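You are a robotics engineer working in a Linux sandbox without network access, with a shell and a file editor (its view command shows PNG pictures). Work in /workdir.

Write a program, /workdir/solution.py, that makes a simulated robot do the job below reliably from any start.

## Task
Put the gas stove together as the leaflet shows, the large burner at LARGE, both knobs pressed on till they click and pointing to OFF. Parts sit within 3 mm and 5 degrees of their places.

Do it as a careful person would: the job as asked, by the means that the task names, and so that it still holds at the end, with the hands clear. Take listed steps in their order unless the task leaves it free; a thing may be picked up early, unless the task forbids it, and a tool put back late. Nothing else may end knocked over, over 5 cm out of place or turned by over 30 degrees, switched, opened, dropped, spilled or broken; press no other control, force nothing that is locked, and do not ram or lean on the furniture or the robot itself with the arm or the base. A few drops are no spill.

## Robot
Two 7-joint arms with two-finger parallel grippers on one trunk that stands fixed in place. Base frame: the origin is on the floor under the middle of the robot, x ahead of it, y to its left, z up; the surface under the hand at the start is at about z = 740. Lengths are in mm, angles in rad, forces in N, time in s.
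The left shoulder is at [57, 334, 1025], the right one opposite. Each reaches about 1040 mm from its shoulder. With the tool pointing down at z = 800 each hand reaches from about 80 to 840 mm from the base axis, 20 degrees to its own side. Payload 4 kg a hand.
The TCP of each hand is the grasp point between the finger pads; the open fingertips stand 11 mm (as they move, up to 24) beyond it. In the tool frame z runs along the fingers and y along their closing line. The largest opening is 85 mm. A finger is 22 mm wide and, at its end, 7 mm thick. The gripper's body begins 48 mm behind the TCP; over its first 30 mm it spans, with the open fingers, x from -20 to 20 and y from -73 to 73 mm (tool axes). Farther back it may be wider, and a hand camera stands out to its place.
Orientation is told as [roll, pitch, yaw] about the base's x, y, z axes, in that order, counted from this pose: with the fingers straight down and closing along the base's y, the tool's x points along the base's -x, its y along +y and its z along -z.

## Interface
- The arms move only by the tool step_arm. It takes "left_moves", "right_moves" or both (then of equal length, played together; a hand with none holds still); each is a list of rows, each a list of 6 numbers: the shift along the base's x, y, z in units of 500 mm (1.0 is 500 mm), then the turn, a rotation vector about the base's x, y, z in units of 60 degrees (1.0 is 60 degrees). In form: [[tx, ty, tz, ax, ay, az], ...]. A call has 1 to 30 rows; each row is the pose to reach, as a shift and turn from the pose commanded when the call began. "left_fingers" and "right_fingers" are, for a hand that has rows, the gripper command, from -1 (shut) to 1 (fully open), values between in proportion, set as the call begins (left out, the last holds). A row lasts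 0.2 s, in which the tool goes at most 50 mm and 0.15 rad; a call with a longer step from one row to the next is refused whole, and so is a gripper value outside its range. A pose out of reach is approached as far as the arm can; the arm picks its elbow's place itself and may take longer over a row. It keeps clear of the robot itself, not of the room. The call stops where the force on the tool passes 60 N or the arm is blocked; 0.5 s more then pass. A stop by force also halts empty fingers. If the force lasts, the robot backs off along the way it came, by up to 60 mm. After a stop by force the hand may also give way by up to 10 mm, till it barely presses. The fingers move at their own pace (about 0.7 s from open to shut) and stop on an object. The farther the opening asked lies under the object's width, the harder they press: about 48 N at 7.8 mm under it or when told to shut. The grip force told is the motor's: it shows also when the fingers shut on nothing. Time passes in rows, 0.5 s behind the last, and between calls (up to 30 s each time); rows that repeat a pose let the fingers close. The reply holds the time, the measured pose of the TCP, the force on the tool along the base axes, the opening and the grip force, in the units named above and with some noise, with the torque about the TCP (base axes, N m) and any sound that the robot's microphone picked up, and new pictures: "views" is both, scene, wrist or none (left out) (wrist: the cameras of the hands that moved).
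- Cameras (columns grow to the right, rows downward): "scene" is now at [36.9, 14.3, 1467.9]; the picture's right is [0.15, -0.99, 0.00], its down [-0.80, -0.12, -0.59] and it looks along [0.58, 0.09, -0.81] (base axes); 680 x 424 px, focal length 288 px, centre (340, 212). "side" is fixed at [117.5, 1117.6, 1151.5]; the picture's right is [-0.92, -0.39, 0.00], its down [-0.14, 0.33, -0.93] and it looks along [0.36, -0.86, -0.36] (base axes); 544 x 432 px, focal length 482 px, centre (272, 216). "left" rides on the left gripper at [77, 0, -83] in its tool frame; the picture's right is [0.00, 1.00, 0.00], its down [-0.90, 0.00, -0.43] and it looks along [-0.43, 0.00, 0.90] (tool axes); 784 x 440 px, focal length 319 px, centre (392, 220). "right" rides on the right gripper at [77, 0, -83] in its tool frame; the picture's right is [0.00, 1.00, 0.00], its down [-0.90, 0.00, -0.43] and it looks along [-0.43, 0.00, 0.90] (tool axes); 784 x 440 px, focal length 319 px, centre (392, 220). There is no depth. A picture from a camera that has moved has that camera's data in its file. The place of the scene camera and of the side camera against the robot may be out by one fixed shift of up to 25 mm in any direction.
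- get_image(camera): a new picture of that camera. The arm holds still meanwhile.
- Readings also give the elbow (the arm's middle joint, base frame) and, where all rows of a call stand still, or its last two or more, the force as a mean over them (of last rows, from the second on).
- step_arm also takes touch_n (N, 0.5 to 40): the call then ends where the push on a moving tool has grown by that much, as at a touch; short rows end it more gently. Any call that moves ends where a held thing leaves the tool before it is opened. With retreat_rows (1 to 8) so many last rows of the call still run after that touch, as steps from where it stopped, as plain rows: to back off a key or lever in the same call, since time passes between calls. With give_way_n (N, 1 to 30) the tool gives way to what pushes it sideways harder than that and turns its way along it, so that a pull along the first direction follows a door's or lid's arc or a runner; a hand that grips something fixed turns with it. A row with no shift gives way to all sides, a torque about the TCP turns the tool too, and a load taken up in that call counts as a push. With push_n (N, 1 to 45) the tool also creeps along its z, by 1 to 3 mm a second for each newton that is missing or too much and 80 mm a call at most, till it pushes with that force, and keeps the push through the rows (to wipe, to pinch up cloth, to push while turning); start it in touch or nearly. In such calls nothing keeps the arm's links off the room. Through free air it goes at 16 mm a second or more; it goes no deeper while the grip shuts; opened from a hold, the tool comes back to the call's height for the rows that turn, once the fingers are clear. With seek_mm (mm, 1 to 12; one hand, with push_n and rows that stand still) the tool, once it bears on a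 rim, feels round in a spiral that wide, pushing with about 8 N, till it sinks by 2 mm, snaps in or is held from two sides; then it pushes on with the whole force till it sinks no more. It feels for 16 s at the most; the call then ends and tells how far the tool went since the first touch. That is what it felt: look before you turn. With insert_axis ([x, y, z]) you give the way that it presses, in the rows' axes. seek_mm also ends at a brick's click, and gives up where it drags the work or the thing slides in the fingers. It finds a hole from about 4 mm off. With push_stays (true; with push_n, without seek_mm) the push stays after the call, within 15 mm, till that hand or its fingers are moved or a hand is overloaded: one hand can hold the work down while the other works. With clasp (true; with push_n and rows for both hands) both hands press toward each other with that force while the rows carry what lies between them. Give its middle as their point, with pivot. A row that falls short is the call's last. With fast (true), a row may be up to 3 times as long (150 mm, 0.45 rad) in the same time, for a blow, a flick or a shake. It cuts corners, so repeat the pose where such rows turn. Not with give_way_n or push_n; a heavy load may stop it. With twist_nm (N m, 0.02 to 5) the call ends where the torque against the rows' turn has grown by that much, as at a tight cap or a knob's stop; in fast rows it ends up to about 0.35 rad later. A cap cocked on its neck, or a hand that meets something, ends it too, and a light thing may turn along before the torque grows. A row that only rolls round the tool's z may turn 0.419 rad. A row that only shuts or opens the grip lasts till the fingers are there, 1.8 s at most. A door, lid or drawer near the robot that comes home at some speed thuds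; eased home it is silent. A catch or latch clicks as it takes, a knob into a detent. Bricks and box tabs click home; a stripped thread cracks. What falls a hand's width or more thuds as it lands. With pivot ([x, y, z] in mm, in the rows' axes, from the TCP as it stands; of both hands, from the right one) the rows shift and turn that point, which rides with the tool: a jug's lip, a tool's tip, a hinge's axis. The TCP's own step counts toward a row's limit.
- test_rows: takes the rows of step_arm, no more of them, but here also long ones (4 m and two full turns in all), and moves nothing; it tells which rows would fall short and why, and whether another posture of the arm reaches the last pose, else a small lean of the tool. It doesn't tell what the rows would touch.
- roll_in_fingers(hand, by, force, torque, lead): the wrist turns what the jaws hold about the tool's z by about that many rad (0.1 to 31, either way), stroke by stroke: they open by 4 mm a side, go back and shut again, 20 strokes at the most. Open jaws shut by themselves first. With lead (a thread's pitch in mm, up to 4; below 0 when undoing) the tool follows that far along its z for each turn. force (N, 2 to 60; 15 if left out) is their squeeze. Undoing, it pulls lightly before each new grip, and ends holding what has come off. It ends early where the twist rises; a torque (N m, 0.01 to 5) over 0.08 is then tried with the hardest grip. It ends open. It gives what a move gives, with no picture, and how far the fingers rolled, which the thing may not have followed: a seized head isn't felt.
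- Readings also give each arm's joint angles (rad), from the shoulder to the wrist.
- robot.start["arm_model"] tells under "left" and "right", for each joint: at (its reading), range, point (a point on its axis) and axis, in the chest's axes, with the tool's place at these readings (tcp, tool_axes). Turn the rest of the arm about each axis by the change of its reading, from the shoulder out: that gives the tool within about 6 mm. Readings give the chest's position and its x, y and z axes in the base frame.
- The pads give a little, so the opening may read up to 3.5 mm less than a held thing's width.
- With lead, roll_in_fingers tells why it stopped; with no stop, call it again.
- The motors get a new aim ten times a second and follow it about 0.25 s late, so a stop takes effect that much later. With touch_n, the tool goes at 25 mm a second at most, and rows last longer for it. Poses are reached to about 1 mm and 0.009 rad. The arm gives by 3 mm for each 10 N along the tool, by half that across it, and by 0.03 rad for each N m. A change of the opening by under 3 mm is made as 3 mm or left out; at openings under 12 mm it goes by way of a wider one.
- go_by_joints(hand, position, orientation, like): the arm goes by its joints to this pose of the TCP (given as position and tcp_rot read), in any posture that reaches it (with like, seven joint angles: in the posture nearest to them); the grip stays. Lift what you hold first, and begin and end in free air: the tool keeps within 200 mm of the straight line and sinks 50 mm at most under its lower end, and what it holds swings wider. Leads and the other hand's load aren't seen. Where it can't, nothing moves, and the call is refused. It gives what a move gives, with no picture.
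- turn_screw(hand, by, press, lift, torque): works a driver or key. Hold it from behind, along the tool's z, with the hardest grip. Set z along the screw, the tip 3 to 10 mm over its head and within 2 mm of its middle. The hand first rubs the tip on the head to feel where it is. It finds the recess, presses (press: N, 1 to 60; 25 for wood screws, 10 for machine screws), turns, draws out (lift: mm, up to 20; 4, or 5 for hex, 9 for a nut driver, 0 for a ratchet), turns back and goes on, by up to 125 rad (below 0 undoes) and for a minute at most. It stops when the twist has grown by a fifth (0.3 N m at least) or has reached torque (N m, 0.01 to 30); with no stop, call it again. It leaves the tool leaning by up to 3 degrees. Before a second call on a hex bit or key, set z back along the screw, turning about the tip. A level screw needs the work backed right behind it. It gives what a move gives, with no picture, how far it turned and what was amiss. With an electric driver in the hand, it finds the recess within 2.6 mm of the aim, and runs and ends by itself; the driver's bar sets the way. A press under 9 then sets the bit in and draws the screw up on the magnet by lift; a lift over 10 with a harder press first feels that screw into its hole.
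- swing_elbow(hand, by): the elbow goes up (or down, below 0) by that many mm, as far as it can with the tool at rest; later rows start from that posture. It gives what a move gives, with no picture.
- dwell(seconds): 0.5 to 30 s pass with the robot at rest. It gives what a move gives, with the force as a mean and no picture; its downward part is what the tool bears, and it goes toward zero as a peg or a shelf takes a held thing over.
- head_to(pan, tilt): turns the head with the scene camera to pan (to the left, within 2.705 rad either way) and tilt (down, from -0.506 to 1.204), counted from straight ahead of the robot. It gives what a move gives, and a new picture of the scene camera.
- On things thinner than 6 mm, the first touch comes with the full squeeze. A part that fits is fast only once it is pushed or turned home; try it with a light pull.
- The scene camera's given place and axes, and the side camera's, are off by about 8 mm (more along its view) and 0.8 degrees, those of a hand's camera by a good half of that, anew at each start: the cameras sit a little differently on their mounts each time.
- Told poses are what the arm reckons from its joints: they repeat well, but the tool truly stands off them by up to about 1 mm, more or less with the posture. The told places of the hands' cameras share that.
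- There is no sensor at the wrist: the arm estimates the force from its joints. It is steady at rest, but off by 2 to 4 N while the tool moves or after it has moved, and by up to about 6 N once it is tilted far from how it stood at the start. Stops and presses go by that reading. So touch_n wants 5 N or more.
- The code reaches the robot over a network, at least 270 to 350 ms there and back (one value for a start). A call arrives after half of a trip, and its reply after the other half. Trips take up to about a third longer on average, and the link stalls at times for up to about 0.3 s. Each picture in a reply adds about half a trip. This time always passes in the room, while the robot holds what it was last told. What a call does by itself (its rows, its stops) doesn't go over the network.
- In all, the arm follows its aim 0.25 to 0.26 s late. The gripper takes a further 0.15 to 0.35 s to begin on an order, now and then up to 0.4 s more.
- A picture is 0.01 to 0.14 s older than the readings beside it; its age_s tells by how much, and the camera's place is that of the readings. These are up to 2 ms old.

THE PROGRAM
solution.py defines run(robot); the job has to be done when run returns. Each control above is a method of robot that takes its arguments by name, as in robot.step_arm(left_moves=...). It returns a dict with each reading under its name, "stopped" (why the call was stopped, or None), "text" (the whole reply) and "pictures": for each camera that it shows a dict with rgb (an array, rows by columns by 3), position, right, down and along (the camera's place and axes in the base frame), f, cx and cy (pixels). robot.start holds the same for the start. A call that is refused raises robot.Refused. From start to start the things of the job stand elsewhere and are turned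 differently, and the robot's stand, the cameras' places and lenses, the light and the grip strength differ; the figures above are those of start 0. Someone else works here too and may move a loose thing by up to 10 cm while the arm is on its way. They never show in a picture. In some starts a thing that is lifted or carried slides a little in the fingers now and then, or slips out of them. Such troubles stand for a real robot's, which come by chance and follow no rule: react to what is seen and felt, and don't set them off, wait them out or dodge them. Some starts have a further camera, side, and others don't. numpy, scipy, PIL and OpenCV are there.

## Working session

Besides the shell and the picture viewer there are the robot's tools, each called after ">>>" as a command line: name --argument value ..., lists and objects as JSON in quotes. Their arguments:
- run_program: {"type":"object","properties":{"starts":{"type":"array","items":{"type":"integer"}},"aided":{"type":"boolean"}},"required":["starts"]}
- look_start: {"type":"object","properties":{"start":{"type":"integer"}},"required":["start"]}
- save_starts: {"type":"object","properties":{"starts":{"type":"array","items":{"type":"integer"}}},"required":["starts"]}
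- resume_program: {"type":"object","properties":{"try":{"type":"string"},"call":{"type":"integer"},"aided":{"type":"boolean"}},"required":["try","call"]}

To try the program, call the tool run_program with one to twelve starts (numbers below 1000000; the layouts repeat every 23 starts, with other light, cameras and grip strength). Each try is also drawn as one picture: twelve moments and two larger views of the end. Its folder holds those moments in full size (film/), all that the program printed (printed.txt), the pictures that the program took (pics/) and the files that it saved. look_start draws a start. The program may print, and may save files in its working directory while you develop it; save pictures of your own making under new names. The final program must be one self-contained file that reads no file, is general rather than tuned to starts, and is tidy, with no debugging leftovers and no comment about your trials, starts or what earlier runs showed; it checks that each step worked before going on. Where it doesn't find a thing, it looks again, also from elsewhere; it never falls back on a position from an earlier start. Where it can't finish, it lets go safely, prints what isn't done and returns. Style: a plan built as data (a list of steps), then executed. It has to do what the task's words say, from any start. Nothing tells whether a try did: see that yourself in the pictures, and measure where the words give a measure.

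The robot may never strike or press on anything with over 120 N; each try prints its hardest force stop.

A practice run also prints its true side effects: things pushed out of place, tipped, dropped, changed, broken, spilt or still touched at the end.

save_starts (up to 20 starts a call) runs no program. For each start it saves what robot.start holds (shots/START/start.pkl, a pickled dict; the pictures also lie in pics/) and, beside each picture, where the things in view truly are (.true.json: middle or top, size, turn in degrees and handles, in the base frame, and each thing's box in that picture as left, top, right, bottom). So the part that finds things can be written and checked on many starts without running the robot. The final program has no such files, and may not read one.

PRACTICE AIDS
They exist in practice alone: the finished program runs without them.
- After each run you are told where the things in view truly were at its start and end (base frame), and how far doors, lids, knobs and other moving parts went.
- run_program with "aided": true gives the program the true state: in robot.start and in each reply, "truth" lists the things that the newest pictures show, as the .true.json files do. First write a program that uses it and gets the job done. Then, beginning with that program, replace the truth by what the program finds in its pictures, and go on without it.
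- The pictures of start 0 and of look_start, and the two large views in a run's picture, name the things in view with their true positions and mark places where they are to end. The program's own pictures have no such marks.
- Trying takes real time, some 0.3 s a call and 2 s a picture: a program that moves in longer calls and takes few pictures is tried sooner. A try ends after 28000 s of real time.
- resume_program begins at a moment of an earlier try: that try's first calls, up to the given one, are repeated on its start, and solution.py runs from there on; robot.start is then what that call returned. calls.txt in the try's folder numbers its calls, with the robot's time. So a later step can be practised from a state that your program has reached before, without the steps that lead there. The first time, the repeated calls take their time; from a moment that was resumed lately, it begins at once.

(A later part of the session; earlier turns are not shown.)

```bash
        if np.abs(hand.joints - REST_JOINTS).max() > 0.45 or norm(hand.tool.p - hand.rest.p) > 5:
            hand.go_to_rest()

    def use(self, hand):
        """Gets the other hand out of the way."""
        for other in self.hands:
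            if other is not hand:
                self.rest(other)

    def shut_over(self, hand, point):
        """Brings the shut fingertips over the point; gives the tool pose that has them on it."""
        obstacles, options = self.obstacles(hand), []
        for yaw in YAWS + self.stove_for(hand).yaw:
            pose = Pose(point + UP * fingertip(0), tool_axes(0, 0, yaw))
            cost = obstacles.cost(hand, [pose.shifted(UP * 20)], 0.0)
            options.append((cost + 0.3 * abs(hand.angles(pose)[2] - hand.angles(hand.aim)[2]), pose))
        pose = min(options, key=lambda option: option[0])[1]
        self.use(hand)
        self.travel(hand, pose.shifted(UP * 20), opening=0.0)
        return pose
E
cat > src/57_scout.py <<'E'


# ---------------------------------------------------------------------------------------------
# Looking round
# ---------------------------------------------------------------------------------------------

SURVEYS = [((-100, 470), (130, 480), (310, 380)),       # places to look at, from the stove's middle
           ((-140, 400), (60, 560), (280, 520)),
           ((-170, 600), (150, 330), (330, 280))]
EXAMINED = 3.0          # the score of a part that was looked at from all round
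GOOD_FIT = 0.42


class Scout(Scene):
    """Finds the stove and the parts with the hands' cameras."""

    def __init__(self, robot):
        super().__init__(robot)
        self.last_seen = {}     # shape: where a part that is missing was last
        self.fallen = set()     # shapes of which a missing part may lie in any posture

    def prepare(self):
        for hand in self.hands:
            hand.go_to_rest()
        self.find_stove()
        vote = sum(self.calibrate_hand(hand) for hand in self.hands)
        log('vote', vote)  #DEV
        if abs(vote) < 0.3:
            raise Trouble('the labels LARGE and SMALL could not be read')
        self.sides = {'LARGE': int(np.sign(vote)), 'SMALL': -int(np.sign(vote))}
        self.find_leaflet()
        for hand in self.hands:
            self.survey(hand, SURVEYS[0])

    # ----- taking pictures

    def look_from(self, hand, pose):
        """A picture from that pose; None if the hand can't get there."""
        self.use(hand)
        try:
            self.travel(hand, pose, opening=85.0)
        except Trouble as trouble:  #DEV
            log('look_from', trouble)  #DEV
            return None  #DEV
        except Trouble:
            return None
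        return hand.look()

    def view_of(self, hand, point, distance, lowest=0.0):
        """A picture of the point from as nearly above as the hand can; None if it can't."""
        obstacles, options = self.obstacles(hand), []
        for short in (0, 60, 120, 200):
            target = point - short * heading(np.arctan2(*(point - hand.shoulder)[1::-1]))
            for pitch in (0.3, 0.1, -0.1, -0.3):
                for twist in (0.35, 0.9, 1.6):
                    yaw = np.arctan2(*(target - hand.shoulder)[1::-1]) + twist * hand.side
                    pose = looking_at(target, distance, pitch, yaw)
                    pose = pose.at_height(max(pose.p[2], lowest))
                    options.append((hand.strain(pose) + short / 40 + (0.3 - pitch) * 2 + 0.3 * twist, pose))
        for cost, pose in sorted(options, key=lambda option: option[0])[:12]:
            view = self.look_from(hand, pose) if cost < np.inf and obstacles.clearance(pose, 85.0) > 20 else None
            if view is not None:
                return view
        return None

    def views_round(self, hand, point, distance, count, slant=0.6):
        """Pictures of the point from different sides, each about that far off the vertical."""
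        obstacles, options, views = self.obstacles(hand), [], []
        for farther in (0, 50, 120):
            for pitch in (-0.45, -0.2, 0.05, 0.3, 0.7):
                for yaw in YAWS[::2]:
                    pose = looking_at(point, distance + farther, pitch, yaw)
                    if hand.strain(pose) < np.inf and obstacles.clearance(pose, 85.0) > 18:
                        ray = pose.R @ CAMERA_ALONG
                        options.append((hand.strain(pose) + farther / 50 + 4 * abs(np.arccos(-ray[2]) - slant)
                                        + 2 * max(0.0, pitch - 0.3) + 4 * obstacles.hides(point, pose.out(CAMERA_AT)),
                                        ray, pose))
        for _ in range(count + 3):
            if options and len(views) < count:
                options.sort(key=lambda option: option[0] + sum(
                    6 * max(0.0, 1 - norm(option[1] - view.camera.R[:, 2]) / (1.6 * slant)) for view in views))
                view = self.look_from(hand, options.pop(0)[2])
                views += [view] if view is not None else []
        return views

    # ----- the stove and the leaflet

    def find_stove(self):
        for x, y, z in ((400, 110, 1060), (330, 300, 1100), (500, 20, 1100)):
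            for hand in self.hands:
                hand.move(Pose(vec(x, y * hand.side, z), tool_axes(0, 0.1, 0.1 * hand.side)), opening=85.0)
                self.stove = locate_stove(hand.look())
                if self.stove is not None:
                    log('stove', self.stove.p, self.stove.yaw)  #DEV
                    return
                hand.move(hand.rest)
        raise Trouble('the stove was not found')

    def calibrate_hand(self, hand):
        """Looks at the stove's marks from all round and feels its top; returns what the labels read."""
        views = []
        for x, y, distance, pitch, twist in (
                (-75, 85, 290, 0.2, 0.3), (-65, 95, 200, -0.25, 0.4), (-65, 110, 190, 0.0, 1.6),
                (-70, 100, 250, 0.35, 1.9), (-60, 95, 210, 0.0, 3.1), (-90, 60, 290, 0.1, 2.6),
                (-70, 100, 250, 0.0, 1.0), (-70, 80, 230, 0.2, 2.2), (-80, 100, 260, 0.0, 0.5)):
            point = self.stove.out(vec(x, y * hand.side, 0))
            pose = looking_at(point, distance, pitch, np.arctan2(*(point - hand.shoulder)[1::-1]) + twist * hand.side)
            view = self.look_from(hand, pose) if hand.strain(pose) < np.inf else None
            views += [view] if view is not None else []
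            if len(views) >= 6:
                _, stove, error = calibrate(views, self.stove)
                log('calib', hand.name, stove.p, np.degrees(stove.yaw), error)  #DEV
                if error < 0.3:
                    self.stove = stove
                    top = self.feel_height(hand, stove.out(vec(-75, 30 * hand.side, 0)))
                    hand.mount, hand.stove, _ = calibrate(views, stove, top=top)
                    log('calib', top, hand.mount.p, hand.stove.p)  #DEV
                    return label_vote(views, hand.stove)
        raise Trouble(f"the {hand.name} hand's camera could not be calibrated")

    def feel_height(self, hand, point):
        """The height of the surface at about this point, by a light touch of the fingertips."""
        pose = self.shut_over(hand, point)
        touched = hand.feel(pose.shifted(-10 * UP), 6.0, step=3.0)
        height = hand.tool.p[2] - fingertip(0)
        hand.move(pose.shifted(UP * 20), step=15.0)
        if not touched or abs(height - point[2]) > 5:
            raise Trouble('the fingers did not meet the stove top where it was seen')
        return height

    def follow_stove(self):
        """Looks whether the stove still stands where it did, and measures it anew if not."""
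        for hand in self.hands:
            views = self.views_round(hand, hand.stove.out(vec(-135, 20, 0)), 290, 2, slant=0.35)
            for guess in [hand.stove] + [locate_stove(view) for view in views]:
                _, stove, error = calibrate(views, guess, hand.mount, hand.stove.p[2]) if guess else (0, 0, np.inf)
                log('follow', hand.name, error, stove and stove.p - hand.stove.p)  #DEV
                if views and error < 0.3:
                    if norm(stove.out(STOVE_MARKS[0][0]) - hand.stove.out(STOVE_MARKS[0][0])) < 2.5:
                        return
                    hand.stove = self.stove = stove
                    break

    def find_leaflet(self):
        for x, y in ((130, 40), (170, 120), (100, -60)):
            for hand in sorted(self.hands, key=lambda h: -h.side * self.stove.p[1]):
                view = self.view_of(hand, self.stove.out(vec(x, y * hand.side, -STOVE_HEIGHT)), 400, lowest=1040)
                self.leaflet = view and locate_leaflet(self.table_in(hand, view), self.stove)
                if self.leaflet is not None:
                    log('leaflet', self.leaflet.p, np.degrees(self.leaflet.yaw))  #DEV
                    return
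        raise Trouble('the leaflet was not found')

    # ----- parts that stand upright on the table

    def table_in(self, hand, view):
        stove = self.stove_for(hand)
        hidden = view.outline(stove.out(STOVE_BODY.corners()), 3) | view.outline(stove.out(GAS_PIPE.corners()), 3)
        if self.leaflet is not None:
            hidden |= view.outline(leaflet_corners(self.leaflet), 3)
        return Floor(view, stove.p[2] - STOVE_HEIGHT, view.free & (1 - hidden) & view.table_top())

    def survey(self, hand, places):
        """Looks over the hand's side of the table."""
        depths = []
        for x, y in places:
            point = self.stove.p + vec(x, y * hand.side, -STOVE_HEIGHT)
            view = self.view_of(hand, point, 340)
            if view is not None:
                self.take_in(hand, view, point, 420)
                depths.append(table_depth(self.table_in(hand, view)))
        if max(depths, default=0) > self.stove.p[0] + 300:
            self.wall = min(self.wall, max(depths))
        log('wall', self.wall, depths)  #DEV

    def take_in(self, hand, view, centre, half):
        """Brings the list of loose parts up to date with what the view shows round centre."""
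        floor = self.table_in(hand, view)
        green = view.colour('green') * floor.free
        for thing in list(self.loose):
            if sample(green, view.project(thing.cloud())).mean() > 0.6:
                log('  gone', thing.shape.name, thing.pose.p)  #DEV
                self.miss(thing)
        for rough in find_parts(floor, SHAPES, centre, half):
            seen = refine(view, rough)
            score, rivals = rough.score + seen.score, [thing for thing in self.loose if same_place(seen, thing)]
            if seen.score < 0.3 or score < 1.15 or any(thing.score == EXAMINED for thing in rivals):
                continue
            if len(rivals) == 1 and rivals[0].shape is seen.shape:
                if score > rivals[0].score or norm(seen.pose.p - rivals[0].pose.p) > 4:
                    rivals[0].pose, rivals[0].score = seen.pose, score
            elif all(score > thing.score for thing in rivals):
                log('  seen', rough.shape.name, seen.pose.p, round(np.degrees(seen.pose.yaw)), '%.2f %.2f' % (rough.score, seen.score), [t.shape.name for t in rivals])  #DEV
                self.loose = [thing for thing in self.loose if thing not in rivals]
                self.loose.append(Thing(seen.shape, seen.pose, score))
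                self.table_places.append(seen.pose.p)

    # ----- parts that are missing

    def miss(self, thing, fallen=False):
        """Notes that a part is no longer where it was."""
        self.loose = [other for other in self.loose if other is not thing]
        self.last_seen[thing.shape] = thing.middle
        if fallen or thing.score == EXAMINED:
            self.fallen.add(thing.shape)

    def open_ground(self, hand, view):
        """Mask of where the view would show no edges if no part lay there."""
        stove = self.stove_for(hand)
        top = Block((*vec(*STOVE_BODY.low[:2]) + 9, 0), (*vec(*STOVE_BODY.high[:2]) - 9, 0))
        mask = cv2.erode(self.table_in(hand, view).free, disc(3)) | view.outline(stove.out(top.corners()), 0)
        for block in STOVE_PRINT:
            mask &= 1 - view.outline(stove.out(block.corners()), 2)
        return mask

    def examine(self, shape, place):
        """The part that lies at about that place, from close pictures all round; None if there is none."""
        hand = self.hand_for(place)
        views = self.views_round(hand, place + UP * 12, 160 + 1.6 * shape.radius, 3)
        if len(views) < 2:
            return None
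        known, ground = self.loose + self.on_stove(hand), partial(self.ground, hand)
        thing = find_posture([Sighting(view, shape, known, view.free) for view in views], shape, place, known, ground)
        log('examine', shape.name, place, thing.middle, 'tilt', np.degrees(thing.pose.tilt), thing.score, pic=(views, thing, known))  #DEV
        log_case('examine', self, hand, shape, place, views)  #DEV
        if thing.score < GOOD_FIT:
            return None
        for axis in (UP, -UP):
            flat = thing.turned(turn_between(thing.pose.R[:, 2], axis))
            if thing.pose.R[:, 2] @ axis > 0.997 and abs(height_over(ground, flat)) < 2:
                thing = flat.shifted(-UP * height_over(ground, flat))
        return Thing(shape, thing.pose, EXAMINED)

    def hunt(self, shape, centre, tried):
        """Looks round centre for a part in any posture, but not at the places tried, to which it adds."""
        hand = self.hand_for(centre)
        centre, known = self.ground(hand, centre), self.loose + self.on_stove(hand)
        views = self.views_round(hand, centre, 330, 2, slant=0.3)
        sightings = [Sighting(view, shape, known, self.open_ground(hand, view)) for view in views]
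        log_case('hunt', self, hand, shape, centre, views)  #DEV
        for place in strange_places(sightings, shape, self.ground(hand, square(centre, 320, 4.0)), 3):
            if sum(norm(place - other) < 15 for other in tried) < 2:
                tried.append(place)
                thing = self.examine(shape, place)
                if thing is not None:
                    self.loose.append(thing)
                    return

    def search(self, shape):
        """Looks for a part in one place after another, and pauses after each."""
        near, tried = self.last_seen.get(shape), []
        if shape not in self.fallen:
            if near is not None:
                hand = self.hand_for(near)
                view = self.view_of(hand, self.ground(hand, near), 320)
                yield view and self.take_in(hand, view, near, 320)
            for places in SURVEYS[1:]:
                for hand in sorted(self.hands, key=lambda h: near is None or h is not self.hand_for(near)):
                    yield self.survey(hand, places)
        centres = [self.stove.out(vec(x, y * side, 0)) for side in (1, -1) for x in (-120, 80, 280)
                   for y in (120, 340, 560) if x < 200 or y > 200]
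        if near is not None:
            centres = [near, *sorted(centres, key=lambda centre: norm(centre - near))]
        for centre in centres:
            yield self.hunt(shape, centre, tried)

    def find(self, step):
        """The loose parts that this step could use, those that have fallen first, then those on its side."""
        wanted = sum(other.shape is step.shape and other not in self.fitted for other in PLAN)

        def known():
            return sorted((thing for thing in self.loose if thing.shape is step.shape), key=lambda t: -t.score)[:wanted]

        if len(known()) < wanted:
            for _ in self.search(step.shape):
                if len(known()) == wanted:
                    self.fallen.discard(step.shape)
                    break
        if not known():
            raise Unfinished(f'no {step.shape.name} was found')
        side = self.sides[step.label]
        return sorted(known(), key=lambda thing: (thing.score != EXAMINED, -side * thing.pose.p[1]))
E
python3 - <<'E'
import sys; sys.path.insert(0,'/workdir/dev')
from sub import sub
sub('src/10_geometry.py',("from dataclasses import dataclass, field\n","from collections import Counter\nfrom dataclasses import dataclass, field\nfrom functools import partial\n"))
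sub('src/20_vision.py',("    \"\"\"A level surface that parts may lie on, as one view shows it.\"\"\"\n    view: View\n    z: float\n    colour: str\n","    \"\"\"The table top, as one view shows it.\"\"\"\n    view: View\n    z: float\n"),
("view.colour(floor.colour)","view.colour('green')"))
E
grep -n "floor.free" src/30_stove.py
```

```text
125:    green = (view.colour('green') - 0.5) * floor.free
157:    green = (sample(floor.view.colour('green') * floor.free, floor.view.project(grid)) > 0.9).astype(np.uint8)
```

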